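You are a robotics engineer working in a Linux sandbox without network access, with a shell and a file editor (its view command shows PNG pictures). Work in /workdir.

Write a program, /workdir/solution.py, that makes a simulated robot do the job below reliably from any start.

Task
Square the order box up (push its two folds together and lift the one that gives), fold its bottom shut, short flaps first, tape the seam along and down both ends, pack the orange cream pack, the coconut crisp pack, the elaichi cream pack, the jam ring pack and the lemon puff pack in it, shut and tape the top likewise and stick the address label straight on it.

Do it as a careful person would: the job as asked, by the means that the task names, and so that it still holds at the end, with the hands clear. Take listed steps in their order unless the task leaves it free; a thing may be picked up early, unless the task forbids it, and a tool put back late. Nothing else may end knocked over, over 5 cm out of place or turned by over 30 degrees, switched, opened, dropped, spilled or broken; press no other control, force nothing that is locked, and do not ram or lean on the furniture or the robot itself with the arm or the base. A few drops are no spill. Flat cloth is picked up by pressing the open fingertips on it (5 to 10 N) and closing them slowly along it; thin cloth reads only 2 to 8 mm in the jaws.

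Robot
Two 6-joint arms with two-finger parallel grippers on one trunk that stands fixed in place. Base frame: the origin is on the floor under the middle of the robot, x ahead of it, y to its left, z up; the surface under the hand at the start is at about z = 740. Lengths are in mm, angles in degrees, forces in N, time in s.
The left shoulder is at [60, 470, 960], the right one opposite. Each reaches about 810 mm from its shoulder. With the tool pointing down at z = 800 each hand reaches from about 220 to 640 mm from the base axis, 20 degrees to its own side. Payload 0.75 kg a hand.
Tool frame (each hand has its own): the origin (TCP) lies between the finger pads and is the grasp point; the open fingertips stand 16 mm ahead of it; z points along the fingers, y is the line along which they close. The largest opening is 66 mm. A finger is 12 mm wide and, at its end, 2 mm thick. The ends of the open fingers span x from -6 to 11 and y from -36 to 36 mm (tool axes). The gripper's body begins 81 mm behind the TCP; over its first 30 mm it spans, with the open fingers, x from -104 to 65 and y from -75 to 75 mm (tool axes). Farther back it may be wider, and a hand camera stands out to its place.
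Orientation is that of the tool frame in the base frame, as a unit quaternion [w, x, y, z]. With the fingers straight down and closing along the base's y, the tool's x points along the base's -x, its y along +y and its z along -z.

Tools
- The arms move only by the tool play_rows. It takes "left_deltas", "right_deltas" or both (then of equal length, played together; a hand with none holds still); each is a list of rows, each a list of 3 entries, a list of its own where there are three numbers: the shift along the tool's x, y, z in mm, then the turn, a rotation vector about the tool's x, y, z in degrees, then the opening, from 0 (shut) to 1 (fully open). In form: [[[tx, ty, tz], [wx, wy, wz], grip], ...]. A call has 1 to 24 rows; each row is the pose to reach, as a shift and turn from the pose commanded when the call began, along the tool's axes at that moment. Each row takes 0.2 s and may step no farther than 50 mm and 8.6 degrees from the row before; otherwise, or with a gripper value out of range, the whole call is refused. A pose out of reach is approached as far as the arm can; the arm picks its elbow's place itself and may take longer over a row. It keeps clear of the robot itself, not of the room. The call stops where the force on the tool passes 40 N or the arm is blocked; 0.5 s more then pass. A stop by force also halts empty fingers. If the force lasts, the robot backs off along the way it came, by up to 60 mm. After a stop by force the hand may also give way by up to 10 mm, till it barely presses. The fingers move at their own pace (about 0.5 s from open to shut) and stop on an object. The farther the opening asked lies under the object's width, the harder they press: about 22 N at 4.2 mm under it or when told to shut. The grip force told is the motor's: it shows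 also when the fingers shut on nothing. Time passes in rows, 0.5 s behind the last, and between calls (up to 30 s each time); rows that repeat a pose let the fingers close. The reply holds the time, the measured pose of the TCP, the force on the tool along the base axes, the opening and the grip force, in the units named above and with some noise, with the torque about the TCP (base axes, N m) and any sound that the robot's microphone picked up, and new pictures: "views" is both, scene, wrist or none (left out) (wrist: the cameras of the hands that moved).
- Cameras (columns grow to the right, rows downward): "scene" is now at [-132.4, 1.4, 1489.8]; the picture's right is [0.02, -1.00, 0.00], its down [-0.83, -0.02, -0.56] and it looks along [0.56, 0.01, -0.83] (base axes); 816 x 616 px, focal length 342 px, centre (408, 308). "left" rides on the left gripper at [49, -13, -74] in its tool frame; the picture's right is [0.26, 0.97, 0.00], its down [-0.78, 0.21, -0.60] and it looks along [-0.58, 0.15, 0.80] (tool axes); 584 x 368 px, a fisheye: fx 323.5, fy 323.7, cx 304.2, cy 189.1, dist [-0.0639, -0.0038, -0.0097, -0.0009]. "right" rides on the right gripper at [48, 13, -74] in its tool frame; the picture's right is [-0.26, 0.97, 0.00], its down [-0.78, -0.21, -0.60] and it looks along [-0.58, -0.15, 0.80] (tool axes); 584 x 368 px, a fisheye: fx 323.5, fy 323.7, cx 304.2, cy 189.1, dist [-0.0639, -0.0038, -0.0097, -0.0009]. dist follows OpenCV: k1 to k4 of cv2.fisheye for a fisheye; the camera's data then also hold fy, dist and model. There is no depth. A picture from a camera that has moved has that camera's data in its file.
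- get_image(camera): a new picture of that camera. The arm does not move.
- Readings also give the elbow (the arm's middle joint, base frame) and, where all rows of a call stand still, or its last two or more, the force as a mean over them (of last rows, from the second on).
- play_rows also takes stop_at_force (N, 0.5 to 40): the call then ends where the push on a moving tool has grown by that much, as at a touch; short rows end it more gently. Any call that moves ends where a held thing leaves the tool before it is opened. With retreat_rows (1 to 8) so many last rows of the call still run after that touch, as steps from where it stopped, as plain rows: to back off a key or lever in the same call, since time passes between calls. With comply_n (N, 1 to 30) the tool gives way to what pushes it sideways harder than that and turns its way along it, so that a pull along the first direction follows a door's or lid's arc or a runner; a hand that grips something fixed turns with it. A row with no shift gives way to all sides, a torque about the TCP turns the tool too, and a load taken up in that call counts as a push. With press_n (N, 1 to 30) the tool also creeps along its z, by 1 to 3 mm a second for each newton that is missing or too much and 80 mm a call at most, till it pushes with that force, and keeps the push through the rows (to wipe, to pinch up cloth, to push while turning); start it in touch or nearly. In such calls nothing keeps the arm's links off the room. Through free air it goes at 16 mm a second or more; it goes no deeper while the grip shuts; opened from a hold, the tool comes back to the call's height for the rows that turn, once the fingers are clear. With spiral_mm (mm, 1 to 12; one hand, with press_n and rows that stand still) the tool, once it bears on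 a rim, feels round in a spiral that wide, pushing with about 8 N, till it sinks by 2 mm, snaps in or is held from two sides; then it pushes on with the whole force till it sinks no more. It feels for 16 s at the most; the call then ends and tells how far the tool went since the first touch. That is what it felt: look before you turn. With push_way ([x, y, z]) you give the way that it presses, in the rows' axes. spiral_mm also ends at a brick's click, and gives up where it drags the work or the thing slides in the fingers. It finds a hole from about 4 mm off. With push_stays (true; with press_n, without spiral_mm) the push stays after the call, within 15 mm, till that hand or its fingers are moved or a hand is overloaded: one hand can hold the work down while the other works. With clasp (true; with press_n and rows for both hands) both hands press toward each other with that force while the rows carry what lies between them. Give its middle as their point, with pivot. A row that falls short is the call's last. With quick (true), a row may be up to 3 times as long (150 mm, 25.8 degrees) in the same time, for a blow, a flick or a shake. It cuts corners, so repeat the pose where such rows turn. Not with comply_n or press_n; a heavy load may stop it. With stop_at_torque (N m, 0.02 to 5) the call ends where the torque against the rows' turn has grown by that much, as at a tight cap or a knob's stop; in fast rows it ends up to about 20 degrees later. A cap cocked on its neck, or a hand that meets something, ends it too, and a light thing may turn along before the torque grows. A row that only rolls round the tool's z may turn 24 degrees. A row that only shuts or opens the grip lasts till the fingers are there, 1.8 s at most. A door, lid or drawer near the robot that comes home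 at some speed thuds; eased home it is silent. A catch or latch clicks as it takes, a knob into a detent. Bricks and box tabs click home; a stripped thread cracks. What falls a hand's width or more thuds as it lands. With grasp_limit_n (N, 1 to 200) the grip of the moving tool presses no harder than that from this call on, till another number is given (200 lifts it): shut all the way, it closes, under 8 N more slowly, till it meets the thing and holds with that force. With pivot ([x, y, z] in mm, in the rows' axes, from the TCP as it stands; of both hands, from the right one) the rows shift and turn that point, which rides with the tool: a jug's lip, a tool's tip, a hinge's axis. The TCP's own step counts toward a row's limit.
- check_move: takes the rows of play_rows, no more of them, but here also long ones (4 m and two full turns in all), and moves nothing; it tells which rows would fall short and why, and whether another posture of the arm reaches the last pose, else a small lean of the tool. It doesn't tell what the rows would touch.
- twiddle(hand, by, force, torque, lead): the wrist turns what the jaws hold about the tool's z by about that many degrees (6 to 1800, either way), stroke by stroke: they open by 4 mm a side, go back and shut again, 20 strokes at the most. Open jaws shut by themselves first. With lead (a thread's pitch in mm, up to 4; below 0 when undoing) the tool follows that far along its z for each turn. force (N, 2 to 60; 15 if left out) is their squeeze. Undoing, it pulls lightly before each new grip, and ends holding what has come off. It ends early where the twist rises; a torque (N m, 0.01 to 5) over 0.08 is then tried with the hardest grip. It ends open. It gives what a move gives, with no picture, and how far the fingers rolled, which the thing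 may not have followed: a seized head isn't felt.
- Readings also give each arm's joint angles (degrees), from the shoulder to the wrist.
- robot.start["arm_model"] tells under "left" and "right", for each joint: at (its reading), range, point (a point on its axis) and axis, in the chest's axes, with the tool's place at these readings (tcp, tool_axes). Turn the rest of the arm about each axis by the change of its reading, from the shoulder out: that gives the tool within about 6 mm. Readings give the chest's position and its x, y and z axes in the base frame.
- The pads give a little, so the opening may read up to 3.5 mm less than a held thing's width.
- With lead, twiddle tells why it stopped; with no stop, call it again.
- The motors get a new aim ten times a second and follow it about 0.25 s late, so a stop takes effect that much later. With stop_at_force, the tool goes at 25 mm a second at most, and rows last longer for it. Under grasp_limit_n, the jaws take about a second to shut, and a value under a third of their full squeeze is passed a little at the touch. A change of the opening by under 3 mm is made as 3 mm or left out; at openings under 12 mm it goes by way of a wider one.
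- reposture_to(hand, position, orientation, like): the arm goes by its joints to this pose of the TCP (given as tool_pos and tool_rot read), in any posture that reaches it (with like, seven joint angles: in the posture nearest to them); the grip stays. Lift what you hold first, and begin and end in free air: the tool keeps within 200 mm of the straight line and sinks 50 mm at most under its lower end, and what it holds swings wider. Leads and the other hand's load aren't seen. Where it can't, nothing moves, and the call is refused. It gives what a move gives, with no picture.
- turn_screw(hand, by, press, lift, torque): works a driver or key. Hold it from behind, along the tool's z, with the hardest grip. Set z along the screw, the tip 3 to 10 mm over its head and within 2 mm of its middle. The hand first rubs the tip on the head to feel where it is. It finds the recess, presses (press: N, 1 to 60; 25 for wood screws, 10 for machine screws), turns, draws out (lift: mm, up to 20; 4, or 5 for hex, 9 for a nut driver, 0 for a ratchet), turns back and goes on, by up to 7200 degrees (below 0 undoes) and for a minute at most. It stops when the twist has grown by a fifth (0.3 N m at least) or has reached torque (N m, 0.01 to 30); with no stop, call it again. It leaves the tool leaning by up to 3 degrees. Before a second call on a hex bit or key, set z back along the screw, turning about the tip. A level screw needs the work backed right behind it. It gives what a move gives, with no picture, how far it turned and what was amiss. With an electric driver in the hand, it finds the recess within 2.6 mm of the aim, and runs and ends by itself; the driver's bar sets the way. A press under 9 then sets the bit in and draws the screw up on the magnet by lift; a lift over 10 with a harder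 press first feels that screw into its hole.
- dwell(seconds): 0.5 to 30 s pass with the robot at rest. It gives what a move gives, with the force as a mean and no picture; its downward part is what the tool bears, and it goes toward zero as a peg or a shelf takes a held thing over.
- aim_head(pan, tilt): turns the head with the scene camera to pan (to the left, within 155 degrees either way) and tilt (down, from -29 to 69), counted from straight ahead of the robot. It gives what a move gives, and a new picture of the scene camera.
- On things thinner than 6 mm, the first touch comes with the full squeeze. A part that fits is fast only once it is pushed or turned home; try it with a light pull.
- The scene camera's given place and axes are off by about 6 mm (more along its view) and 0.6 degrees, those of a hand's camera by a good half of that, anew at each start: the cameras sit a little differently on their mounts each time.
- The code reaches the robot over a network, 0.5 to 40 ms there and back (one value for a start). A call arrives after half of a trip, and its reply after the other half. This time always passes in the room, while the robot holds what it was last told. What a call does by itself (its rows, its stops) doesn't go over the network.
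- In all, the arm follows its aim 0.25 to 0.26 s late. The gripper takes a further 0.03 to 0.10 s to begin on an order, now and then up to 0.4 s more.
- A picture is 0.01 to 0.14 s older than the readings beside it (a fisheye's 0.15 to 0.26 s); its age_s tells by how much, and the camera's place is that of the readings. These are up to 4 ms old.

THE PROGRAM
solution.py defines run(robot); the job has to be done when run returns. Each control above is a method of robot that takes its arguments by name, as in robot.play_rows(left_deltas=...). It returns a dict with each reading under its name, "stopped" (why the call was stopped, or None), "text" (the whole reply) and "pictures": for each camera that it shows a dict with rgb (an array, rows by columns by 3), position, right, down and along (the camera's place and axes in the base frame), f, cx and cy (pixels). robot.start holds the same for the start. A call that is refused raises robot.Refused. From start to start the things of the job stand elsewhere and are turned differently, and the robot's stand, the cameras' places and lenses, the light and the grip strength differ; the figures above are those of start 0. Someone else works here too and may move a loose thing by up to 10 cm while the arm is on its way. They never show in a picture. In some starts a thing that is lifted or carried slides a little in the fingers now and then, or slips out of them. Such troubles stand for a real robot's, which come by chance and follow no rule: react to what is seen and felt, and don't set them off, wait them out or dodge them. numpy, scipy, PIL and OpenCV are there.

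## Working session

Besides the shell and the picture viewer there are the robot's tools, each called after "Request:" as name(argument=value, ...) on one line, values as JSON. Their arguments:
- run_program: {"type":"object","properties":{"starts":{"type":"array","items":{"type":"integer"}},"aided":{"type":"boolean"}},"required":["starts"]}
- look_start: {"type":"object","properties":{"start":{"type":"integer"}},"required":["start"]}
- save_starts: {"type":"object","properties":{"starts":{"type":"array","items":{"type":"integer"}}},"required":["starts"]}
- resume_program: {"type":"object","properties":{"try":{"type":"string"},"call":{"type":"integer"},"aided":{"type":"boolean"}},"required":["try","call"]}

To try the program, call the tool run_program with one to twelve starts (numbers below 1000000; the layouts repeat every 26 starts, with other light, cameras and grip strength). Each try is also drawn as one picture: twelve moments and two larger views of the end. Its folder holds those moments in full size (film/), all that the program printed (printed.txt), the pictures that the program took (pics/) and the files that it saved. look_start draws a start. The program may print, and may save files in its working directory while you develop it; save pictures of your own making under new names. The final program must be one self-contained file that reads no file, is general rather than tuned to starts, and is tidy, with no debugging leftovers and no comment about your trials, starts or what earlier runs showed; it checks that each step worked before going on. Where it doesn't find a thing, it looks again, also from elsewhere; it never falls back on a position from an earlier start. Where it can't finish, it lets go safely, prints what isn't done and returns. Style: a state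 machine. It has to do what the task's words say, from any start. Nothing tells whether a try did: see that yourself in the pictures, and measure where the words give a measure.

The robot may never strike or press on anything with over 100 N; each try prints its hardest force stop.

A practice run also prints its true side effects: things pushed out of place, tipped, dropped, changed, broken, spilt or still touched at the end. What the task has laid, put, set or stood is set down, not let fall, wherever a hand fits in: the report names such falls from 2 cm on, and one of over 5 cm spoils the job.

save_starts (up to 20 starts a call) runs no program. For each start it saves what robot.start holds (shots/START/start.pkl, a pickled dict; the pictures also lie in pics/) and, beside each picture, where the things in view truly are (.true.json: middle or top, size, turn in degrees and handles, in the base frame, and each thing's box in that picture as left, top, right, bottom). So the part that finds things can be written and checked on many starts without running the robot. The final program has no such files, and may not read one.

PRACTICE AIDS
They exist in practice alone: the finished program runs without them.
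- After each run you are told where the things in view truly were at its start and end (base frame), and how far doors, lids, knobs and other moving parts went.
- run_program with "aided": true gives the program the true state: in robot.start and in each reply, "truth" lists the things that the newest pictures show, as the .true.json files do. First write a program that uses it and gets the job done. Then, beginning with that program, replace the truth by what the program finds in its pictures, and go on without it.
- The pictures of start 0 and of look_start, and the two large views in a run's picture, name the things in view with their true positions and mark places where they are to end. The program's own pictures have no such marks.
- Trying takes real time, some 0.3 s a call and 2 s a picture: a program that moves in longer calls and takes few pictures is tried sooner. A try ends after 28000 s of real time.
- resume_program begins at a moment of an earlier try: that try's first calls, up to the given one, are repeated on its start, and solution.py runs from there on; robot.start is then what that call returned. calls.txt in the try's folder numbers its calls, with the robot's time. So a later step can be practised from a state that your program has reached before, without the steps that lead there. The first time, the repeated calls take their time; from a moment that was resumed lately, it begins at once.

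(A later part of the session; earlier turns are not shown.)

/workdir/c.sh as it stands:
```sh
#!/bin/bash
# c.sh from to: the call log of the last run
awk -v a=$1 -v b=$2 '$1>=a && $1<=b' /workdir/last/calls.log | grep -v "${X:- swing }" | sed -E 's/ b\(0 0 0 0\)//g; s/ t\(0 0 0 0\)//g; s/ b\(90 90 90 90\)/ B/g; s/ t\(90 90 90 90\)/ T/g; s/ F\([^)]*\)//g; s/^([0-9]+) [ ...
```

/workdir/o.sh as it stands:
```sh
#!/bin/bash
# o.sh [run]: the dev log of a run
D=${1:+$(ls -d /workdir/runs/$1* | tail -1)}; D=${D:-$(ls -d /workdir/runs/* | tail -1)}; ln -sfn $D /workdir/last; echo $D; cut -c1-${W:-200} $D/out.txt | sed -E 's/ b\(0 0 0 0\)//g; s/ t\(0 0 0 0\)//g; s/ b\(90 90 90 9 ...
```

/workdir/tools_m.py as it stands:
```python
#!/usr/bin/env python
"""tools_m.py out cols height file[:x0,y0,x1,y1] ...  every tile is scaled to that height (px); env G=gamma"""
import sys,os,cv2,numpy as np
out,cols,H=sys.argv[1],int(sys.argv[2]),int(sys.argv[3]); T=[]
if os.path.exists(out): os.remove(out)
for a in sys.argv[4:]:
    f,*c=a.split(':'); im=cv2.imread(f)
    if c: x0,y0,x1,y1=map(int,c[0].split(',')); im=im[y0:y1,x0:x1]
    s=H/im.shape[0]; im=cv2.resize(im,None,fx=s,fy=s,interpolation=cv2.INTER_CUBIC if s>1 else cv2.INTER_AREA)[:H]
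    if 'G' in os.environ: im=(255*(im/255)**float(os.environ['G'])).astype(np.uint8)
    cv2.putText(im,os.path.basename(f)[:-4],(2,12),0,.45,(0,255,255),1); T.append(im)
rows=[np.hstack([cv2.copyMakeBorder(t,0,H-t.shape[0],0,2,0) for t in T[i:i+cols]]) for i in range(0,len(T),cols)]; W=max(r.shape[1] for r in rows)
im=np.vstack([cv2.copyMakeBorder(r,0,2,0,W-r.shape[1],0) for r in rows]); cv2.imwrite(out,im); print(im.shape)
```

Request:
run_program(starts=[27,29,32,33,34,35,44,45])

```text
start 27: the program ran to its end; ended at 1428 s after 939 calls; force stops 0; side effects: none; picture: runs/096_start27/film.png
truly, at the start (base frame, mm): order box middle [421.0, 104.0, 742.0], turned -84.0 degrees; orange cream pack middle [313.0, 355.0, 766.0], turned -84.0 degrees; order box inside top [374.0, 99.0, 833.0], turned -84.0 degrees; coconut crisp pack middle [376.0, 367.0, 766.0], turned -87.0 degrees; elaichi cream pack middle [440.0, 367.0, 766.0], turned -83.0 degrees; jam ring pack middle [503.0, 379.0, 766.0], turned -86.0 degrees; lemon puff pack middle [568.0, 379.0, 766.0], turned -84.0 degrees; address label middle [637.0, -190.0, 815.0], turned -90.0 degrees; order box front bottom flap middle [322.0, 94.0, 742.0], turned to 0.0 degrees (shut 90.0, open 0.0); order box back bottom flap middle [340.0, -85.0, 752.0], turned to 0.0 degrees (shut 90.0, open 0.0); order box left bottom flap middle [322.0, 135.0, 749.0], turned to 0.0 degrees (shut 90.0, open 0.0); order box back wall middle [438.0, -75.0, 752.0], turned to 178.0 degrees (shut 90.0, open 0.0); order box left wall middle [417.0, 144.0, 749.0], turned to 2.0 degrees (shut 90.0, open 0.0); order tray middle [440.0, 370.0, 746.0], turned -85.0 degrees; order box front top flap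 middle [519.0, 114.0, 742.0], turned to 0.0 degrees (shut 90.0, open 0.0); order box left top flap middle [511.0, 153.0, 749.0], turned to 0.0 degrees (shut 90.0, open 0.0)
truly, at the end (base frame, mm): order box middle [513.0, -16.0, 795.0], turned -96.0 degrees; lemon puff pack middle [432.0, 7.0, 809.0], turned -5.0 degrees; address label middle [467.0, -8.0, 850.0], turned -7.0 degrees; red tape gun middle [426.0, -326.0, 769.0], turned -10.0 degrees; order tray middle [440.0, 370.0, 746.0], turned -85.0 degrees
truly, parts that move: order box front bottom flap turns from 90 (shut) to 0 (open) degrees: 0 at the start, -2.4 to 90.3 on the way, 90 at the end; order box back bottom flap turns from 90 (shut) to 0 (open) degrees: 0 at the start, -1.6 to 90.3 on the way, 90 at the end; order box left bottom flap turns from 90 (shut) to 0 (open) degrees: 0 at the start, -4.8 to 144.3 on the way, 89.7 at the end; order box back wall turns from 90 (shut) to 0 (open) degrees: 178 at the start, 45 to 178 on the way, 88.4 at the end; order box left wall turns from 90 (shut) to 0 (open) degrees: 2 at the start, 2 to 135 on the way, 91.6 at the end; order box front top flap turns from 90 (shut) to 0 (open) degrees: 0 at the start, -1.3 to 90.3 on the way, 90 at the end; order box left top flap turns from 90 (shut) to 0 (open) degrees: 0 at the start, -5.8 to 144.7 on the way, 89.8 at the end; order box back top flap turns from 90 (shut) to 0 (open) degrees: 0 at the start, -1 to 90.3 on the way, 89.7 at the end
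The box is packed, taped and labelled.

start 29: the program ran to its end; ended at 1561 s after 1050 calls; force stops 0; side effects: none; picture: runs/096_start29/film.png
truly, at the start (base frame, mm): order box middle [458.0, 117.0, 742.0], turned -89.0 degrees; orange cream pack middle [378.0, 402.0, 766.0], turned -94.0 degrees; order box inside top [411.0, 116.0, 833.0], turned -89.0 degrees; coconut crisp pack middle [442.0, 402.0, 766.0], turned -97.0 degrees; elaichi cream pack middle [505.0, 390.0, 766.0], turned -93.0 degrees; jam ring pack middle [570.0, 390.0, 766.0], turned -96.0 degrees; lemon puff pack middle [633.0, 379.0, 766.0], turned -94.0 degrees; address label middle [698.0, -193.0, 815.0], turned -91.0 degrees; order box back bottom flap middle [362.0, -64.0, 752.0], turned to 0.0 degrees (shut 90.0, open 0.0); order box back wall middle [460.0, -63.0, 752.0], turned to 178.0 degrees (shut 90.0, open 0.0); order box front bottom flap middle [359.0, 116.0, 742.0], turned to 0.0 degrees (shut 90.0, open 0.0); order box left bottom flap middle [362.0, 156.0, 749.0], turned to 0.0 degrees (shut 90.0, open 0.0); order box left wall middle [457.0, 157.0, 749.0], turned to 2.0 degrees (shut 90.0, open 0.0); order box back top flap middle [559.0, -61.0, 752.0], turned to 0.0 degrees (shut 90.0, open 0.0); order tray middle [506.0, 393.0, 746.0], turned -95.0 degrees; order box front top flap middle [557.0, 119.0, 742.0], turned to 0.0 degrees (shut 90.0, open 0.0)
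truly, at the end (base frame, mm): order box middle [507.0, 28.0, 795.0], turned -92.0 degrees; lemon puff pack middle [427.0, 43.0, 809.0], turned -3.0 degrees; address label middle [461.0, 27.0, 851.0], turned -3.0 degrees
truly, parts that move: order box back bottom flap turns from 90 (shut) to 0 (open) degrees: 0 at the start, 0 to 90.3 on the way, 90 at the end; order box back wall turns from 90 (shut) to 0 (open) degrees: 178 at the start, 45 to 178 on the way, 88.8 at the end; order box front bottom flap turns from 90 (shut) to 0 (open) degrees: 0 at the start, 0 to 90.3 on the way, 90 at the end; order box left bottom flap turns from 90 (shut) to 0 (open) degrees: 0 at the start, -4.8 to 144.7 on the way, 89.7 at the end; order box left wall turns from 90 (shut) to 0 (open) degrees: 2 at the start, 2 to 135 on the way, 91.2 at the end; order box back top flap turns from 90 (shut) to 0 (open) degrees: 0 at the start, -2.4 to 90.3 on the way, 89.7 at the end; order box front top flap turns from 90 (shut) to 0 (open) degrees: 0 at the start, -0.8 to 90.3 on the way, 90.1 at the end; order box left top flap turns from 90 (shut) to 0 (open) degrees: 0 at the start, -5.1 to 144.9 on the way, 89.8 at the end
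pack: stopped in row 2 (left hand): the held thing left the tool
pack: the coconut crisp pack has been moved
pack: stopped in row 4 (left hand): the held thing left the tool
pack: the jam ring pack has been moved
The box is packed, taped and labelled.

start 32: the program ran to its end; ended at 1413 s after 935 calls; force stops 0; side effects: none; picture: runs/096_start32/film.png
truly, at the start (base frame, mm): order box middle [422.0, 193.0, 742.0], turned -88.0 degrees; orange cream pack middle [325.0, 427.0, 766.0], turned -84.0 degrees; order box inside top [375.0, 192.0, 833.0], turned -88.0 degrees; coconut crisp pack middle [388.0, 439.0, 766.0], turned -87.0 degrees; elaichi cream pack middle [452.0, 438.0, 766.0], turned -83.0 degrees; jam ring pack middle [515.0, 450.0, 766.0], turned -86.0 degrees; lemon puff pack middle [580.0, 450.0, 766.0], turned -84.0 degrees; address label middle [637.0, -140.0, 815.0], turned -90.0 degrees; order box back bottom flap middle [328.0, 10.0, 752.0], turned to 0.0 degrees (shut 90.0, open 0.0); order box back wall middle [427.0, 13.0, 752.0], turned to 178.0 degrees (shut 90.0, open 0.0); order box front bottom flap middle [323.0, 190.0, 742.0], turned to 0.0 degrees (shut 90.0, open 0.0); order tray middle [452.0, 441.0, 746.0], turned -85.0 degrees; order box left bottom flap middle [326.0, 231.0, 749.0], turned to 0.0 degrees (shut 90.0, open 0.0); order box left wall middle [421.0, 233.0, 749.0], turned to 2.0 degrees (shut 90.0, open 0.0); order box back top flap middle [526.0, 16.0, 752.0], turned to 0.0 degrees (shut 90.0, open 0.0); order box left top flap middle [516.0, 236.0, 749.0], turned to 0.0 degrees (shut 90.0, open 0.0)
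truly, at the end (base frame, mm): order box middle [509.0, 22.0, 795.0], turned -93.0 degrees; lemon puff pack middle [424.0, 41.0, 809.0], turned -2.0 degrees; address label middle [461.0, 29.0, 851.0], turned -4.0 degrees; order tray middle [452.0, 441.0, 746.0], turned -85.0 degrees; red tape gun middle [418.0, -271.0, 769.0], turned -26.0 degrees
truly, parts that move: order box back bottom flap turns from 90 (shut) to 0 (open) degrees: 0 at the start, -1.4 to 90.3 on the way, 90 at the end; order box back wall turns from 90 (shut) to 0 (open) degrees: 178 at the start, 45 to 178 on the way, 88.4 at the end; order box front bottom flap turns from 90 (shut) to 0 (open) degrees: 0 at the start, -1.3 to 90.3 on the way, 90 at the end; order box left bottom flap turns from 90 (shut) to 0 (open) degrees: 0 at the start, -4.2 to 145.1 on the way, 89.7 at the end; order box left wall turns from 90 (shut) to 0 (open) degrees: 2 at the start, 2 to 135 on the way, 91.6 at the end; order box back top flap turns from 90 (shut) to 0 (open) degrees: 0 at the start, -2.2 to 90.3 on the way, 89.7 at the end; order box left top flap turns from 90 (shut) to 0 (open) degrees: 0 at the start, -5.5 to 145 on the way, 89.9 at the end; order box front top flap turns from 90 (shut) to 0 (open) degrees: 0 at the start, -0.8 to 90.3 on the way, 90.1 at the end
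The box is packed, taped and labelled.

start 33: the program ran to its end; ended at 1200 s after 754 calls; force stops 0; side effects: none; picture: runs/096_start33/film.png
truly, at the start (base frame, mm): order box middle [406.0, 130.0, 742.0], turned -100.0 degrees; orange cream pack middle [321.0, 413.0, 766.0], turned -86.0 degrees; order box inside top [360.0, 138.0, 833.0], turned -100.0 degrees; coconut crisp pack middle [385.0, 422.0, 766.0], turned -89.0 degrees; elaichi cream pack middle [449.0, 420.0, 766.0], turned -85.0 degrees; jam ring pack middle [512.0, 429.0, 766.0], turned -88.0 degrees; lemon puff pack middle [577.0, 426.0, 766.0], turned -86.0 degrees; address label middle [660.0, -140.0, 815.0], turned -95.0 degrees; order box back wall middle [376.0, -48.0, 752.0], turned to 178.0 degrees (shut 90.0, open 0.0); order box back bottom flap middle [279.0, -31.0, 752.0], turned to 0.0 degrees (shut 90.0, open 0.0); order box back top flap middle [474.0, -64.0, 752.0], turned to 0.0 degrees (shut 90.0, open 0.0); order box front bottom flap middle [309.0, 146.0, 742.0], turned to 0.0 degrees (shut 90.0, open 0.0); order box left wall middle [413.0, 169.0, 749.0], turned to 2.0 degrees (shut 90.0, open 0.0); order box left bottom flap middle [319.0, 185.0, 749.0], turned to 0.0 degrees (shut 90.0, open 0.0); order box front top flap middle [504.0, 113.0, 742.0], turned to 0.0 degrees (shut 90.0, open 0.0); order box left top flap middle [507.0, 153.0, 749.0], turned to 0.0 degrees (shut 90.0, open 0.0)
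truly, at the end (base frame, mm): order box middle [495.0, -171.0, 795.0], turned -48.0 degrees; coconut crisp pack middle [471.0, -270.0, 769.0], turned 40.0 degrees; jam ring pack middle [485.0, -283.0, 813.0], turned 40.0 degrees; lemon puff pack middle [448.0, -240.0, 804.0], turned 41.0 degrees; address label middle [660.0, -140.0, 815.0], turned -95.0 degrees; order box back top flap middle [356.0, -289.0, 894.0], turned to 1.0 degrees (shut 90.0, open 0.0); order box back wall middle [356.0, -290.0, 795.0], turned to 88.6 degrees (shut 90.0, open 0.0); order box right top flap middle [489.0, -300.0, 870.0], turned to 55.4 degrees (shut 90.0, open 0.0); order tray middle [449.0, 423.0, 746.0], turned -87.0 degrees; order box right wall middle [513.0, -329.0, 795.0], turned to 91.4 degrees (shut 90.0, open 0.0); order box left top flap middle [367.0, -167.0, 846.0], turned to 87.6 degrees (shut 90.0, open 0.0)
truly, parts that move: order box back wall turns from 90 (shut) to 0 (open) degrees: 178 at the start, 45 to 178 on the way, 88.6 at the end; order box back bottom flap turns from 90 (shut) to 0 (open) degrees: 0 at the start, 0 to 90.3 on the way, 90 at the end; order box back top flap turns from 90 (shut) to 0 (open) degrees: 0 at the start, -0.7 to 18.4 on the way, 1 at the end; order box front bottom flap turns from 90 (shut) to 0 (open) degrees: 0 at the start, 0 to 90.3 on the way, 90 at the end; order box left wall turns from 90 (shut) to 0 (open) degrees: 2 at the start, 2 to 135 on the way, 91.4 at the end; order box left bottom flap turns from 90 (shut) to 0 (open) degrees: 0 at the start, -4.3 to 145.3 on the way, 89.7 at the end; order box front top flap turns from 90 (shut) to 0 (open) degrees: 0 at the start, -0.8 to 6.6 on the way, 0.9 at the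 end; order box left top flap turns from 90 (shut) to 0 (open) degrees: 0 at the start, -4.5 to 145.1 on the way, 87.6 at the end
shut_flaps: stopped in row 7 (left hand): the arm was blocked (hand on something outside)
shut_flaps: stopped (right hand): the held thing left the tool
shut_flaps: the left arm has no posture for [411. -66. 899.]
shut_flaps: the left arm has no posture for [408. -67. 899.]
shut_flaps: the left arm has no posture for [409. -68. 899.]
shut_flaps: the left arm has no posture for [410. -68. 899.]
shut_flaps: the left arm has no posture for [409. -68. 899.]
shut_flaps: the left arm has no posture for [410. -68. 899.]
Not done: shut and tape its top, stick the label on straight, put the tape gun back

start 34: the program ran to its end; ended at 1485 s after 954 calls; force stops 0; side effects: none; picture: runs/096_start34/film.png
truly, at the start (base frame, mm): order box middle [454.0, 101.0, 742.0], turned -86.0 degrees; orange cream pack middle [377.0, 357.0, 766.0], turned -81.0 degrees; order box inside top [407.0, 98.0, 833.0], turned -86.0 degrees; coconut crisp pack middle [440.0, 371.0, 766.0], turned -84.0 degrees; elaichi cream pack middle [504.0, 374.0, 766.0], turned -80.0 degrees; jam ring pack middle [567.0, 388.0, 766.0], turned -83.0 degrees; lemon puff pack middle [631.0, 391.0, 766.0], turned -81.0 degrees; address label middle [680.0, -188.0, 815.0], turned -90.0 degrees; order box front bottom flap middle [356.0, 94.0, 742.0], turned to 0.0 degrees (shut 90.0, open 0.0); order box back bottom flap middle [367.0, -85.0, 752.0], turned to 0.0 degrees (shut 90.0, open 0.0); order box left bottom flap middle [357.0, 134.0, 749.0], turned to 0.0 degrees (shut 90.0, open 0.0); order box back wall middle [466.0, -79.0,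 752.0], turned to 178.0 degrees (shut 90.0, open 0.0); order box left wall middle [452.0, 141.0, 749.0], turned to 2.0 degrees (shut 90.0, open 0.0); order tray middle [504.0, 377.0, 746.0], turned -82.0 degrees; order box front top flap middle [553.0, 107.0, 742.0], turned to 0.0 degrees (shut 90.0, open 0.0); order box left top flap middle [546.0, 147.0, 749.0], turned to 0.0 degrees (shut 90.0, open 0.0)
truly, at the end (base frame, mm): order box middle [507.0, 13.0, 795.0], turned -88.0 degrees; jam ring pack middle [427.0, -37.0, 813.0], turned 3.0 degrees; lemon puff pack middle [426.0, 26.0, 809.0], turned 3.0 degrees; address label middle [461.0, 12.0, 850.0], turned 3.0 degrees
truly, parts that move: order box front bottom flap turns from 90 (shut) to 0 (open) degrees: 0 at the start, 0 to 90.3 on the way, 90 at the end; order box back bottom flap turns from 90 (shut) to 0 (open) degrees: 0 at the start, 0 to 90.3 on the way, 90 at the end; order box left bottom flap turns from 90 (shut) to 0 (open) degrees: 0 at the start, -5.4 to 145.2 on the way, 89.7 at the end; order box back wall turns from 90 (shut) to 0 (open) degrees: 178 at the start, 45 to 178 on the way, 88.7 at the end; order box left wall turns from 90 (shut) to 0 (open) degrees: 2 at the start, 2 to 135 on the way, 91.3 at the end; order box front top flap turns from 90 (shut) to 0 (open) degrees: 0 at the start, -0.8 to 90.2 on the way, 90 at the end; order box left top flap turns from 90 (shut) to 0 (open) degrees: 0 at the start, -6.2 to 144.9 on the way, 89.7 at the end; order box back top flap turns from 90 (shut) to 0 (open) degrees: 0 at the start, -2.6 to 90.3 on the way, 89.6 at the end
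pack: the coconut crisp pack has been moved
The box is packed, taped and labelled.

start 35: the program ran to its end; ended at 1515 s after 1006 calls; force stops 1, the hardest at 40 N; side effects: none; picture: runs/096_start35/film.png
truly, at the start (base frame, mm): order box middle [463.0, 106.0, 742.0], turned -86.0 degrees; orange cream pack middle [348.0, 369.0, 766.0], turned -89.0 degrees; order box inside top [416.0, 103.0, 833.0], turned -86.0 degrees; coconut crisp pack middle [412.0, 375.0, 766.0], turned -92.0 degrees; elaichi cream pack middle [476.0, 370.0, 766.0], turned -88.0 degrees; jam ring pack middle [540.0, 376.0, 766.0], turned -91.0 degrees; lemon puff pack middle [604.0, 370.0, 766.0], turned -89.0 degrees; address label middle [698.0, -192.0, 815.0], turned -89.0 degrees; order box back bottom flap middle [377.0, -80.0, 752.0], turned to 0.0 degrees (shut 90.0, open 0.0); order box back wall middle [475.0, -73.0, 752.0], turned to 178.0 degrees (shut 90.0, open 0.0); order box front bottom flap middle [364.0, 100.0, 742.0], turned to 0.0 degrees (shut 90.0, open 0.0); order box left bottom flap middle [365.0, 140.0, 749.0], turned to 0.0 degrees (shut 90.0, open 0.0); order box left wall middle [460.0, 146.0, 749.0], turned to 2.0 degrees (shut 90.0, open 0.0); order box back top flap middle [574.0, -66.0, 752.0], turned to 0.0 degrees (shut 90.0, open 0.0); order tray middle [476.0, 373.0, 746.0], turned -90.0 degrees; order box front top flap middle [561.0, 113.0, 742.0], turned to 0.0 degrees (shut 90.0, open 0.0)
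truly, at the end (base frame, mm): order box middle [509.0, 2.0, 795.0], turned -90.0 degrees; lemon puff pack middle [428.0, 14.0, 809.0], turned 0.0 degrees; address label middle [461.0, 7.0, 851.0], turned 1.0 degrees; order tray middle [476.0, 373.0, 746.0], turned -90.0 degrees
truly, parts that move: order box back bottom flap turns from 90 (shut) to 0 (open) degrees: 0 at the start, -1.3 to 90.3 on the way, 90 at the end; order box back wall turns from 90 (shut) to 0 (open) degrees: 178 at the start, 45 to 178 on the way, 88.6 at the end; order box front bottom flap turns from 90 (shut) to 0 (open) degrees: 0 at the start, -0.6 to 90.3 on the way, 90 at the end; order box left bottom flap turns from 90 (shut) to 0 (open) degrees: 0 at the start, -5.2 to 145 on the way, 89.7 at the end; order box left wall turns from 90 (shut) to 0 (open) degrees: 2 at the start, 2 to 135 on the way, 91.4 at the end; order box back top flap turns from 90 (shut) to 0 (open) degrees: 0 at the start, -1.1 to 90.3 on the way, 89.7 at the end; order box front top flap turns from 90 (shut) to 0 (open) degrees: 0 at the start, -0.7 to 90.3 on the way, 90.1 at the end; order box left top flap turns from 90 (shut) to 0 (open) degrees: 0 at the start, -5.2 to 144.8 on the way, 89.9 at the end
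park_gun: stopped (right hand): the held thing left the tool
pack: the jam ring pack has been moved
check_tape: stopped (right hand): the held thing left the tool
return_gun: stopped in row 1 (right hand): the force on the tool passed its limit at 40 N (the readings are from after the stop)
The box is packed, taped and labelled.

start 44: the program ran to its end; ended at 1454 s after 947 calls; force stops 0; side effects: none; picture: runs/096_start44/film.png
truly, at the start (base frame, mm): order box middle [407.0, 154.0, 742.0], turned -85.0 degrees; orange cream pack middle [316.0, 447.0, 766.0], turned -95.0 degrees; order box inside top [360.0, 150.0, 833.0], turned -85.0 degrees; coconut crisp pack middle [380.0, 446.0, 766.0], turned -98.0 degrees; elaichi cream pack middle [443.0, 433.0, 766.0], turned -94.0 degrees; jam ring pack middle [507.0, 432.0, 766.0], turned -97.0 degrees; lemon puff pack middle [570.0, 419.0, 766.0], turned -95.0 degrees; address label middle [672.0, -140.0, 815.0], turned -90.0 degrees; order box back bottom flap middle [324.0, -34.0, 752.0], turned to 0.0 degrees (shut 90.0, open 0.0); order box front bottom flap middle [308.0, 146.0, 742.0], turned to 0.0 degrees (shut 90.0, open 0.0); order box left bottom flap middle [309.0, 186.0, 749.0], turned to 0.0 degrees (shut 90.0, open 0.0); order box back wall middle [422.0, -25.0, 752.0], turned to 178.0 degrees (shut 90.0, open 0.0); order box left wall middle [403.0, 194.0, 749.0], turned to 2.0 degrees (shut 90.0, open 0.0); order tray middle [443.0, 436.0, 746.0], turned -96.0 degrees; order box back top flap middle [521.0, -16.0, 752.0], turned to 0.0 degrees (shut 90.0, open 0.0); order box front top flap middle [505.0, 163.0, 742.0], turned to 0.0 degrees (shut 90.0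, open 0.0)
truly, at the end (base frame, mm): order box middle [503.0, 17.0, 795.0], turned -92.0 degrees; lemon puff pack middle [425.0, 34.0, 809.0], turned -1.0 degrees; address label middle [456.0, 22.0, 851.0], turned -3.0 degrees; order tray middle [443.0, 436.0, 746.0], turned -96.0 degrees; red tape gun middle [420.0, -285.0, 769.0], turned 13.0 degrees
truly, parts that move: order box back bottom flap turns from 90 (shut) to 0 (open) degrees: 0 at the start, 0 to 90.3 on the way, 90 at the end; order box front bottom flap turns from 90 (shut) to 0 (open) degrees: 0 at the start, 0 to 90.3 on the way, 90 at the end; order box left bottom flap turns from 90 (shut) to 0 (open) degrees: 0 at the start, -4.3 to 144.7 on the way, 89.7 at the end; order box back wall turns from 90 (shut) to 0 (open) degrees: 178 at the start, 45 to 178 on the way, 88.7 at the end; order box left wall turns from 90 (shut) to 0 (open) degrees: 2 at the start, 2 to 135 on the way, 91.3 at the end; order box back top flap turns from 90 (shut) to 0 (open) degrees: 0 at the start, -1.7 to 90.3 on the way, 89.7 at the end; order box front top flap turns from 90 (shut) to 0 (open) degrees: 0 at the start, -0.7 to 90.3 on the way, 90.1 at the end; order box left top flap turns from 90 (shut) to 0 (open) degrees: 0 at the start, -4.8 to 144.5 on the way, 89.8 at the end
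return_gun: stopped (right hand): the held thing left the tool
The box is packed, taped and labelled.

start 45: the program ran to its end; ended at 1477 s after 963 calls; force stops 0; side effects: none; picture: runs/096_start45/film.png
truly, at the start (base frame, mm): order box middle [411.0, 166.0, 742.0], turned -97.0 degrees; orange cream pack middle [303.0, 423.0, 766.0], turned -86.0 degrees; order box inside top [365.0, 172.0, 833.0], turned -97.0 degrees; coconut crisp pack middle [367.0, 432.0, 766.0], turned -89.0 degrees; elaichi cream pack middle [431.0, 430.0, 766.0], turned -85.0 degrees; jam ring pack middle [495.0, 440.0, 766.0], turned -88.0 degrees; lemon puff pack middle [559.0, 437.0, 766.0], turned -86.0 degrees; address label middle [674.0, -142.0, 815.0], turned -89.0 degrees; order box back bottom flap middle [290.0, 0.0, 752.0], turned to 0.0 degrees (shut 90.0, open 0.0); order box back wall middle [388.0, -12.0, 752.0], turned to 178.0 degrees (shut 90.0, open 0.0); order box front bottom flap middle [313.0, 179.0, 742.0], turned to 0.0 degrees (shut 90.0, open 0.0); order box left bottom flap middle [322.0, 218.0, 749.0], turned to 0.0 degrees (shut 90.0, open 0.0); order tray middle [431.0, 433.0, 746.0], turned -87.0 degrees; order box left wall middle [417.0, 206.0, 749.0], turned to 2.0 degrees (shut 90.0, open 0.0); order box back top flap middle [486.0, -25.0, 752.0], turned to 0.0 degrees (shut 90.0, open 0.0); order box front top flap middle [509.0, 153.0, 742.0], turned to 0.0 degrees (shut 90.0, open 0.0)
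truly, at the end (base frame, mm): order box middle [511.0, 34.0, 795.0], turned -91.0 degrees; lemon puff pack middle [428.0, 47.0, 809.0], turned 1.0 degrees; address label middle [464.0, 31.0, 851.0], turned -1.0 degrees; order tray middle [431.0, 433.0, 746.0], turned -87.0 degrees
truly, parts that move: order box back bottom flap turns from 90 (shut) to 0 (open) degrees: 0 at the start, 0 to 90.3 on the way, 90 at the end; order box back wall turns from 90 (shut) to 0 (open) degrees: 178 at the start, 45 to 178 on the way, 89.5 at the end; order box front bottom flap turns from 90 (shut) to 0 (open) degrees: 0 at the start, 0 to 90.3 on the way, 90 at the end; order box left bottom flap turns from 90 (shut) to 0 (open) degrees: 0 at the start, -4.6 to 145.2 on the way, 89.7 at the end; order box left wall turns from 90 (shut) to 0 (open) degrees: 2 at the start, 2 to 135 on the way, 90.5 at the end; order box back top flap turns from 90 (shut) to 0 (open) degrees: 0 at the start, -2.2 to 90.3 on the way, 89.6 at the end; order box front top flap turns from 90 (shut) to 0 (open) degrees: 0 at the start, -0.8 to 90.3 on the way, 90.1 at the end; order box left top flap turns from 90 (shut) to 0 (open) degrees: 0 at the start, -4.8 to 145.2 on the way, 89.9 at the end
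rub_label: the left arm cannot reach [475. -55. 867.]
The box is packed, taped and labelled.
```

```bash
cd /workdir; cp -r src src_096; ls runs/096_start33 runs/096_start33/film; ls runs/096_start33/pics | grep png | tail -24 | tr '\n' ' '; tail -135 runs/096_start33/calls.txt | head -100 | cut -c1-100 | awk '{printf "%s; ", $0}'
```

```text
runs/096_start33:
calls.txt
film
film.png
pics
printed.txt
solution.py

runs/096_start33/film:
00_0s.png
01_95s.png
02_348s.png
03_523s.png
04_744s.png
05_817s.png
06_873s.png
07_960s.png
08_1039s.png
09_1098s.png
10_1163s.png
11_1200s.png
582_left.png 585_left.png 591_scene.png 597_scene.png 604_scene.png 607_scene.png 614_left.png 617_left.png 623_scene.png 629_scene.png 636_scene.png 645_scene.png 654_scene.png 666_scene.png 685_scene.png 707_scene.png 716_scene.png 721_scene.png 740_scene.png 747_scene.png 754_scene.png 761_scene.png 768_scene.png 775_scene.png 620 974.5 s play_rows; 621 975.5 s dwell; 622 975.6 s get_image; 623 979.0 s play_rows; 624 980.6 s reposture_to; 625 982.0 s reposture_to; 626 983.5 s reposture_to; 627 984.9 s reposture_to; 628 986.1 s reposture_to; 629 987.2 s play_rows; 630 988.4 s reposture_to; 631 989.5 s reposture_to; 632 990.7 s reposture_to; 633 991.7 s dwell; 634 991.7 s get_image; 635 998.4 s play_rows; 636 1000.1 s play_rows; 637 1002.6 s play_rows; 638 1005.2 s play_rows; 639 1017.7 s dwell; 640 1021.4 s play_rows; 641 1023.0 s play_rows; 642 1024.4 s reposture_to; 643 1025.9 s reposture_to; 644 1027.4 s reposture_to; 645 1028.9 s reposture_to; 646 1030.4 s reposture_to; 647 1031.4 s reposture_to; 648 1032.4 s play_rows; 649 1033.3 s play_rows; 650 1034.4 s play_rows; 651 1038.0 s play_rows; 652 1039.0 s dwell; 653 1039.0 s get_image; 654 1040.9 s play_rows; 655 1042.2 s reposture_to; 656 1043.2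 s reposture_to; 657 1044.3 s reposture_to; 658 1045.4 s reposture_to; 659 1046.3 s play_rows; 660 1047.4 s play_rows; 661 1048.9 s play_rows; 662 1050.8 s play_rows; 663 1051.5 s reposture_to; 664 1052.3 s reposture_to; 665 1054.3 s play_rows; 666 1056.4 s play_rows; 667 1057.9 s reposture_to; 668 1059.3 s reposture_to; 669 1060.7 s reposture_to; 670 1062.2 s play_rows; 671 1064.6 s play_rows; 672 1065.8 s reposture_to; 673 1067.0 s reposture_to; 674 1068.1 s dwell; 675 1068.1 s get_image; 676 1081.2 s play_rows; 677 1082.4 s reposture_to; 678 1083.6 s reposture_to; 679 1084.7 s reposture_to; 680 1085.8 s play_rows; 681 1087.0 s reposture_to; 682 1088.2 s reposture_to; 683 1089.2 s dwell; 684 1089.3 s get_image; 685 1093.2 s play_rows; 686 1095.3 s play_rows; 687 1097.4 s play_rows; 688 1098.5 s dwell; 689 1098.5 s get_image; 690 1100.9 s play_rows; 691 1102.3 s reposture_to; 692 1103.8 s reposture_to; 693 1105.3 s reposture_to; 694 1106.4 s reposture_to; 695 1107.7 s play_rows; 696 1109.1 s reposture_to; 697 1109.8 s reposture_to; 698 1110.6 s reposture_to; 699 1112.1 s play_rows; 700 1113.8 s play_rows; 701 1115.3 s reposture_to; 702 1116.7 s reposture_to; 703 1118.1 s reposture_to; 704 1119.6 s play_rows; 705 1120.8 s reposture_to; 706 1121.9 s reposture_to; 707 1122.9 s dwell; 708 1122.9 s get_image; 709 1135.1 s play_rows; 710 1136.7 s play_rows; 711 1137.4 s reposture_to; 712 1139.0 s play_rows; 713 1139.7 s reposture_to; 714 1140.7 s dwell; 715 1140.8 s get_image; 716 1146.2 s play_rows; 717 1147.8 s play_rows; 718 1148.5 s reposture_to; 719 1150.1 s play_rows; 
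```

View /workdir/runs/096_start33/film.png

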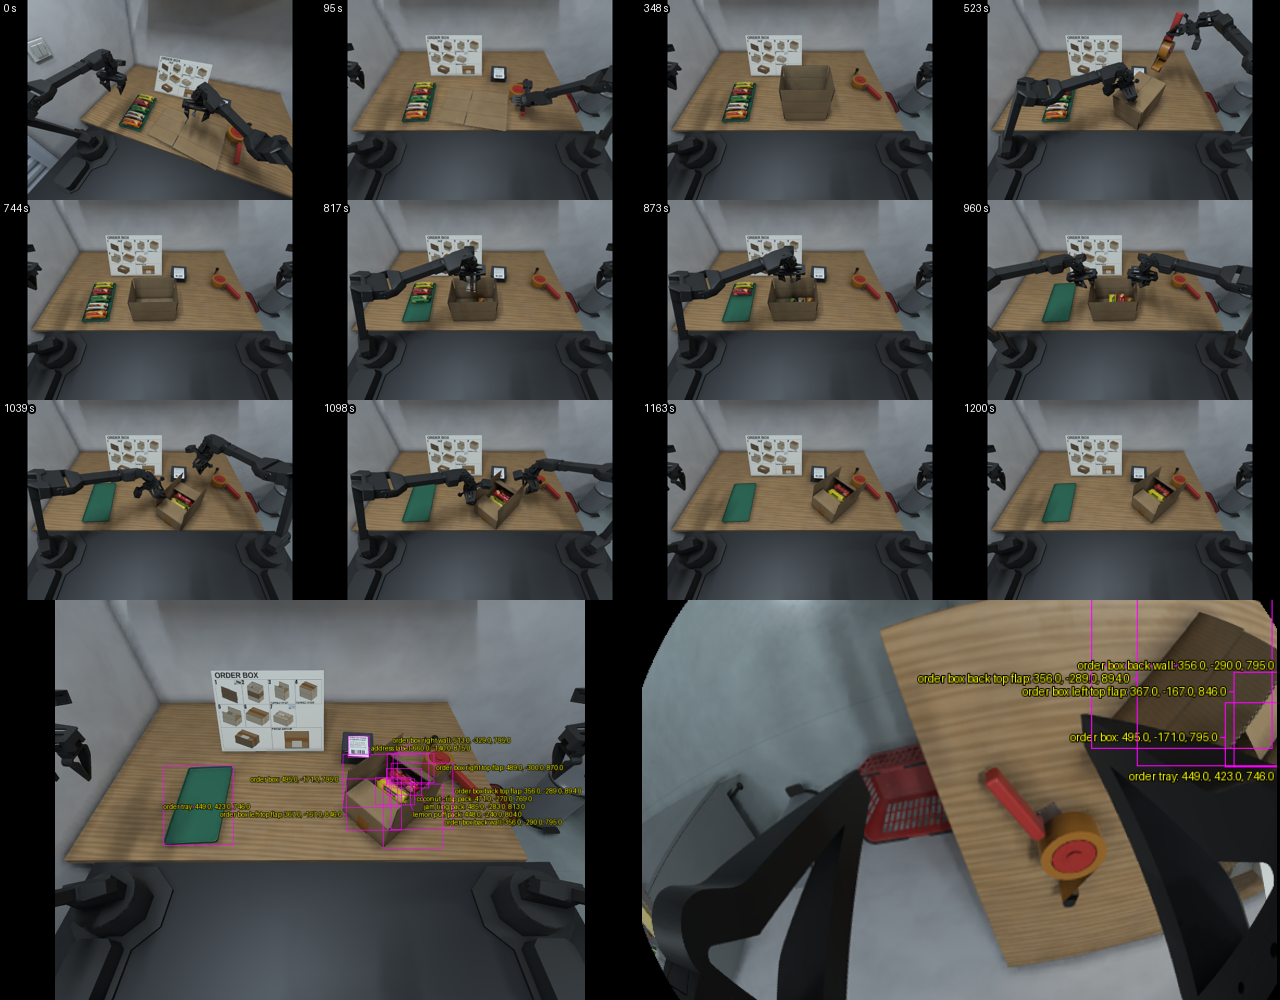

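```bash
cd /workdir; P=runs/096_start33/pics; ./tools_m.py tmp/m.png 3 380 $P/654_scene.png:360,170,640,400 $P/666_scene.png:360,170,640,400 $P/685_scene.png:360,170,640,400 $P/707_scene.png:360,170,640,400 $P/716_scene.png:360,170,640,400 $P/721_scene.png:360,170,640,400; cat $P/666_scene.json | head -c 600
```

```text
(764, 1395, 3)
{"position": [-128.2, -0.1, 1494.9], "right": [-0.0016, -1.0, 0.0], "down": [-0.7878, 0.0013, -0.6159], "along": [0.6159, -0.001, -0.7878], "f": 412.6, "cx": 408.0, "cy": 308.0, "age_s": 0.035}
```

View /workdir/tmp/m.png

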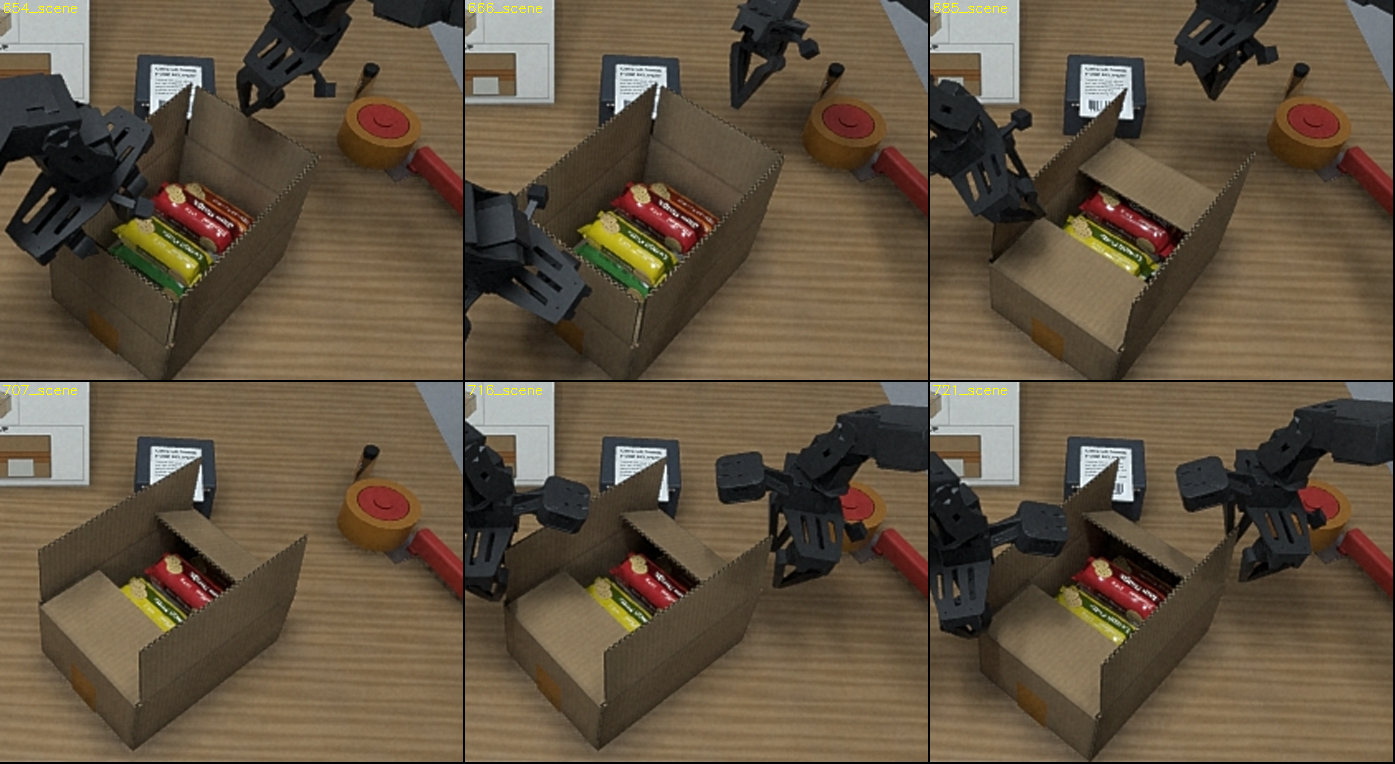

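```bash
cd /workdir; for s in 0 2 4 10 11 12 13 14 15 16 17; do echo "$s: $(grep -E "pin_short_flaps:[0-9]+(/lift_off| L|/come_to_long_flap:[0-9]+ [LR])|shut_flaps:19(68|69|70)" runs/095_start$s/calls.log | grep " r0 " | sed -E 's/.*\[([0-9]+)\.. (-?[0-9]+)\.. yaw([0-9.]+) .* t\(([^)]*)\).*/(\1 \2 \3|\4)/' | tail -12 | uniq | tr '\n' ' ')"; done;  ./o.sh 095_start12 > /dev/null; n=$(grep -E "^== .*shut_flaps" last/out.txt | tail -1 | cut -d' ' -f2); W=250 ./c.sh $((n+28)) $((n+72))
```

```text
0: (374 -121 137.5|0 91 1 88) (373 -120 137.5|0 145 1 89) (372 -120 137.5|0 88 1 95) (372 -120 137.4|0 88 1 95) (370 -126 139.6|7 88 1 95) (370 -127 140.1|7 88 1 87) (370 -127 140.2|7 88 1 87) (369 -128 140.5|6 88 1 87) (369 -128 140.5|12 88 17 87) 
2: (379 -119 138.1|0 86 1 88) (378 -119 138.0|0 145 1 89) (378 -119 138.1|0 88 1 95) (376 -124 140.5|7 88 1 95) (376 -126 140.8|7 88 1 85) (376 -126 141.0|7 88 1 85) (375 -126 141.3|7 88 1 85) (375 -126 141.3|11 88 18 85) 
4: (376 -129 136.9|0 82 0 86) (375 -128 136.8|0 145 0 87) (375 -127 136.8|0 88 0 88) (375 -128 136.9|0 88 0 88) (371 -136 140.7|6 88 0 89) (371 -136 140.9|6 88 0 87) (371 -136 140.8|6 88 0 87) (371 -136 141.0|6 88 0 87) (371 -136 141.0|11 88 17 87) 
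10: (375 -117 136.4|0 89 1 89) (374 -117 136.5|0 145 1 90) (374 -117 136.4|0 88 1 95) (371 -124 139.8|6 88 1 95) (371 -125 139.9|6 88 1 87) (370 -125 140.2|6 88 1 86) (370 -125 140.4|13 88 17 87) 
11: (374 -122 137.3|0 82 0 89) (374 -122 137.3|0 145 0 90) (373 -122 137.2|0 88 0 95) (373 -122 137.3|0 88 0 95) (372 -127 138.9|7 88 0 95) (371 -129 139.8|7 88 0 88) (371 -129 140.0|7 88 0 88) (371 -130 140.0|7 88 0 88) (371 -129 139.9|15 88 18 88) 
12: (379 -120 137.7|0 90 1 87) (378 -119 137.5|0 145 1 88) (378 -119 137.6|0 88 0 94) (378 -120 137.7|0 88 0 94) (378 -119 137.7|0 88 0 94) (373 -131 143.1|5 88 0 95) (373 -131 143.1|5 88 0 87) (373 -131 143.1|13 88 17 87) 
13: (389 -120 136.8|0 87 1 88) (388 -119 137.0|0 145 1 89) (388 -119 136.9|0 88 1 95) (387 -123 138.6|7 88 1 95) (386 -125 139.2|7 88 1 87) (385 -125 139.4|7 88 1 87) (385 -126 139.5|6 88 1 87) (385 -126 139.6|11 88 18 87) 
14: (372 -125 137.6|0 91 1 88) (372 -125 137.6|0 145 1 88) (371 -124 137.5|0 88 1 93) (371 -124 137.4|0 88 1 93) (366 -136 143.1|5 88 1 94) (366 -136 143.2|5 88 1 87) (366 -136 143.2|5 88 1 86) (366 -136 143.2|11 88 18 86) 
15: (377 -112 136.8|0 89 1 87) (376 -112 136.8|0 145 1 88) (376 -111 136.9|0 88 1 92) (376 -111 136.8|0 88 1 92) (376 -112 136.8|0 88 1 92) (370 -122 142.1|5 88 1 93) (370 -122 142.1|6 88 1 85) (370 -122 142.2|6 88 1 85) (370 -122 142.2|5 88 1 85) (370 -122 142.3|12 88 18 85) 
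16: (377 -121 137.6|0 86 1 88) (376 -120 137.5|0 145 1 89) (376 -120 137.5|0 88 1 94) (376 -120 137.3|0 88 1 94) (376 -120 137.3|0 88 1 95) (372 -128 141.4|6 88 1 95) (372 -128 141.5|6 88 1 87) (372 -128 141.6|6 88 1 87) (372 -128 141.7|6 88 1 87) (372 -129 141.8|11 88 19 87) 
17: (379 -120 137.6|0 86 1 88) (378 -119 137.5|0 144 1 89) (377 -118 137.4|0 88 1 95) (377 -119 137.4|0 88 1 95) (374 -126 140.9|7 88 1 95) (374 -127 141.2|7 88 1 87) (373 -128 141.5|6 88 1 87) (373 -128 141.5|14 88 16 87) 
649 approach:1505 look scene
650 pin_short_flaps:2021 L(301 -62 893) lag(-6 -4 4) push(2 0 -4) o33 | R(436 -175 894) lag(1 -1 3) push(0 2 -5) o0   [379.1 -120.7 yaw137.7 r0 s92 B t(0 57 1 58)]
651 pin_short_flaps:2021 L(309 -69 862) lag(-7 -3 -1) push(0 3 -2) o33 | R(427 -166 864) lag(-2 2 -1) push(0 -1 -3) o0   [379.0 -120.7 yaw137.7 r0 s92 B t(0 90 1 87)]
652 pin_short_flaps:2022 L(300 -51 816) lag(0 0 2) push(-3 2 -4) o32   [378.6 -119.9 yaw137.5 r0 s92 B t(0 145 1 88)]
653 pin_short_flaps:2023 R(436 -191 861) lag(-9 7 -2) push(4 -2 -15) o0   [378.3 -119.8 yaw137.5 r0 s92 B t(0 145 1 91)]
655 pin_short_flaps:2025 L(286 -39 967) lag(0 0 0) push(-1 2 1) o32   [378.1 -119.8 yaw137.6 r0 s92 B t(0 88 0 94)]
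656 come_to_long_flap:2037 L(286 -39 967) lag(0 0 -1) push(-1 3 2) o48   [378.1 -119.8 yaw137.6 r0 s92 B t(0 88 0 94)]
663 come_to_long_flap:2039 L(379 9 928) lag(0 -1 1) push(-1 2 1) o48   [378.1 -120.0 yaw137.7 r0 s92 B t(0 88 0 94)]
664 come_to_long_flap:2040 L(369 -2 929) lag(1 0 1) push(0 0 0) o48   [378.1 -119.9 yaw137.7 r0 s92 B t(0 88 0 94)]
665 pin_short_flaps:2028 L(353 -19 930) lag(-4 -1 0) push(0 -3 -2) o48   [373.7 -131.5 yaw143.1 r0 s92 B t(5 88 0 95)]
666 lift_off:413 R(480 -232 976) lag(-1 0 3) push(2 1 -3) o0   [373.8 -131.6 yaw143.1 r0 s92 B t(5 88 0 87)]
668 pin_short_flaps:2030 look scene
669 come_to_long_flap:2037 R(481 -232 977) lag(0 0 4) push(1 0 -3) o0   [373.6 -131.6 yaw143.1 r0 s92 B t(5 88 0 87)]
674 come_to_long_flap:2039 R(268 -213 928) lag(-2 0 1) push(4 4 -4) o0   [373.6 -131.8 yaw143.1 r0 s92 B t(5 88 0 87)]
675 come_to_long_flap:2040 R(280 -199 928) lag(0 0 1) push(-1 -2 1) o0   [373.6 -131.8 yaw143.1 r0 s92 B t(5 88 0 87)]
676 pin_short_flaps:2032 L(347 -28 929) lag(8 7 0) push(-2 -9 -4) o48 | R(296 -182 925) lag(1 -2 0) push(3 4 -1) o0   [373.6 -131.6 yaw143.1 r0 s92 B t(13 88 17 87)]
677 shut_flaps:1973 L(308 -70 867) lag(11 5 -2) push(-4 3 -4) o48 | R(339 -142 867) lag(-6 3 -2) push(0 -4 -3) o0   [373.1 -131.3 yaw143.1 r0 s91 B t(88 90 90 90)]
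679 shut_flaps:1975 L(307 -70 865) lag(11 5 -4) push(-4 3 -11) o48   [373.1 -131.3 yaw143.1 r0 s91 B T]
680 lift_off:413 R(350 -201 937) lag(-2 0 -2) push(1 1 1) o0   [373.1 -131.2 yaw143.2 r0 s91 B T]
684 seek:1429 look scene
686 seek:1429 look scene
688 take_gun:1599 look scene
689 take_gun:1607 R(257 -520 1101) lag(0 -1 3) push(2 0 -6) o50   [373.1 -131.3 yaw143.1 r0 s91 B T]
```

```bash
cd /workdir; ls runs/096_start45/pics | grep png | tail -14 | tr '\n' ' '; echo; ls runs/096_start35/pics | grep png | tail -14 | tr '\n' ' '; echo; tail -62 runs/096_start35/calls.txt | awk '{printf "%s %s %s; ", $1,$2,$4}'; P=runs/096_start45/pics; F=($(ls $P/*scene.png | tail -8)); Q=($(ls runs/096_start35/pics/*.png | tail -11)); ./tools_m.py tmp/m.png 4 260 ${F[1]}:300,170,560,370 ${F[2]}:300,170,560,370 ${F[3]}:300,170,560,370 ${F[4]}:300,170,560,370 ${Q[@]:2:8}
```

```text
860_scene.png 868_scene.png 877_scene.png 883_scene.png 895_scene.png 897_scene.png 905_scene.png 921_scene.png 926_scene.png 940_scene.png 946_scene.png 959_scene.png 965_right.png 996_scene.png 
832_scene.png 889_scene.png 895_right.png 901_scene.png 909_scene.png 915_scene.png 921_scene.png 933_scene.png 935_scene.png 943_scene.png 959_scene.png 964_scene.png 977_scene.png 984_right.png 
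945 1447.9 reposture_to; 946 1449.6 reposture_to; 947 1451.2 reposture_to; 948 1452.5 reposture_to; 949 1453.5 dwell; 950 1453.6 get_image; 951 1454.8 reposture_to; 952 1455.9 reposture_to; 953 1456.7 reposture_to; 954 1457.5 reposture_to; 955 1458.3 reposture_to; 956 1459.0 play_rows; 957 1459.8 reposture_to; 958 1460.5 reposture_to; 959 1462.0 play_rows; 960 1462.8 reposture_to; 961 1464.3 play_rows; 962 1468.7 play_rows; 963 1470.2 reposture_to; 964 1471.8 reposture_to; 965 1473.3 reposture_to; 966 1474.8 reposture_to; 967 1475.8 dwell; 968 1475.9 get_image; 969 1477.2 play_rows; 970 1478.5 reposture_to; 971 1479.8 reposture_to; 972 1481.1 reposture_to; 973 1482.5 reposture_to; 974 1483.5 dwell; 975 1483.5 get_image; 976 1485.2 reposture_to; 977 1486.4 reposture_to; 978 1487.2 reposture_to; 979 1488.0 reposture_to; 980 1488.7 reposture_to; 981 1489.7 reposture_to; 982 1490.5 reposture_to; 983 1492.2 play_rows; 984 1493.8 reposture_to; 985 1495.4 reposture_to; 986 1496.4 reposture_to; 987 1497.5 reposture_to; 988 1498.5 reposture_to; 989 1499.6 reposture_to; 990 1500.6 reposture_to; 991 1501.7 reposture_to; 992 1502.5 reposture_to; 993 1503.4 reposture_to; 994 1504.2 reposture_to; 995 1505.0 reposture_to; 996 1505.7 reposture_to; 997 1506.5 reposture_to; 998 1507.8 play_rows; 999 1508.7 reposture_to; 1000 1509.6 reposture_to; 1001 1510.5 reposture_to; 1002 1511.2 reposture_to; 1003 1512.7 reposture_to; 1004 1514.1 reposture_to; 1005 1515.1 dwell; 1006 1515.1 get_image; (786, 1384, 3)
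```

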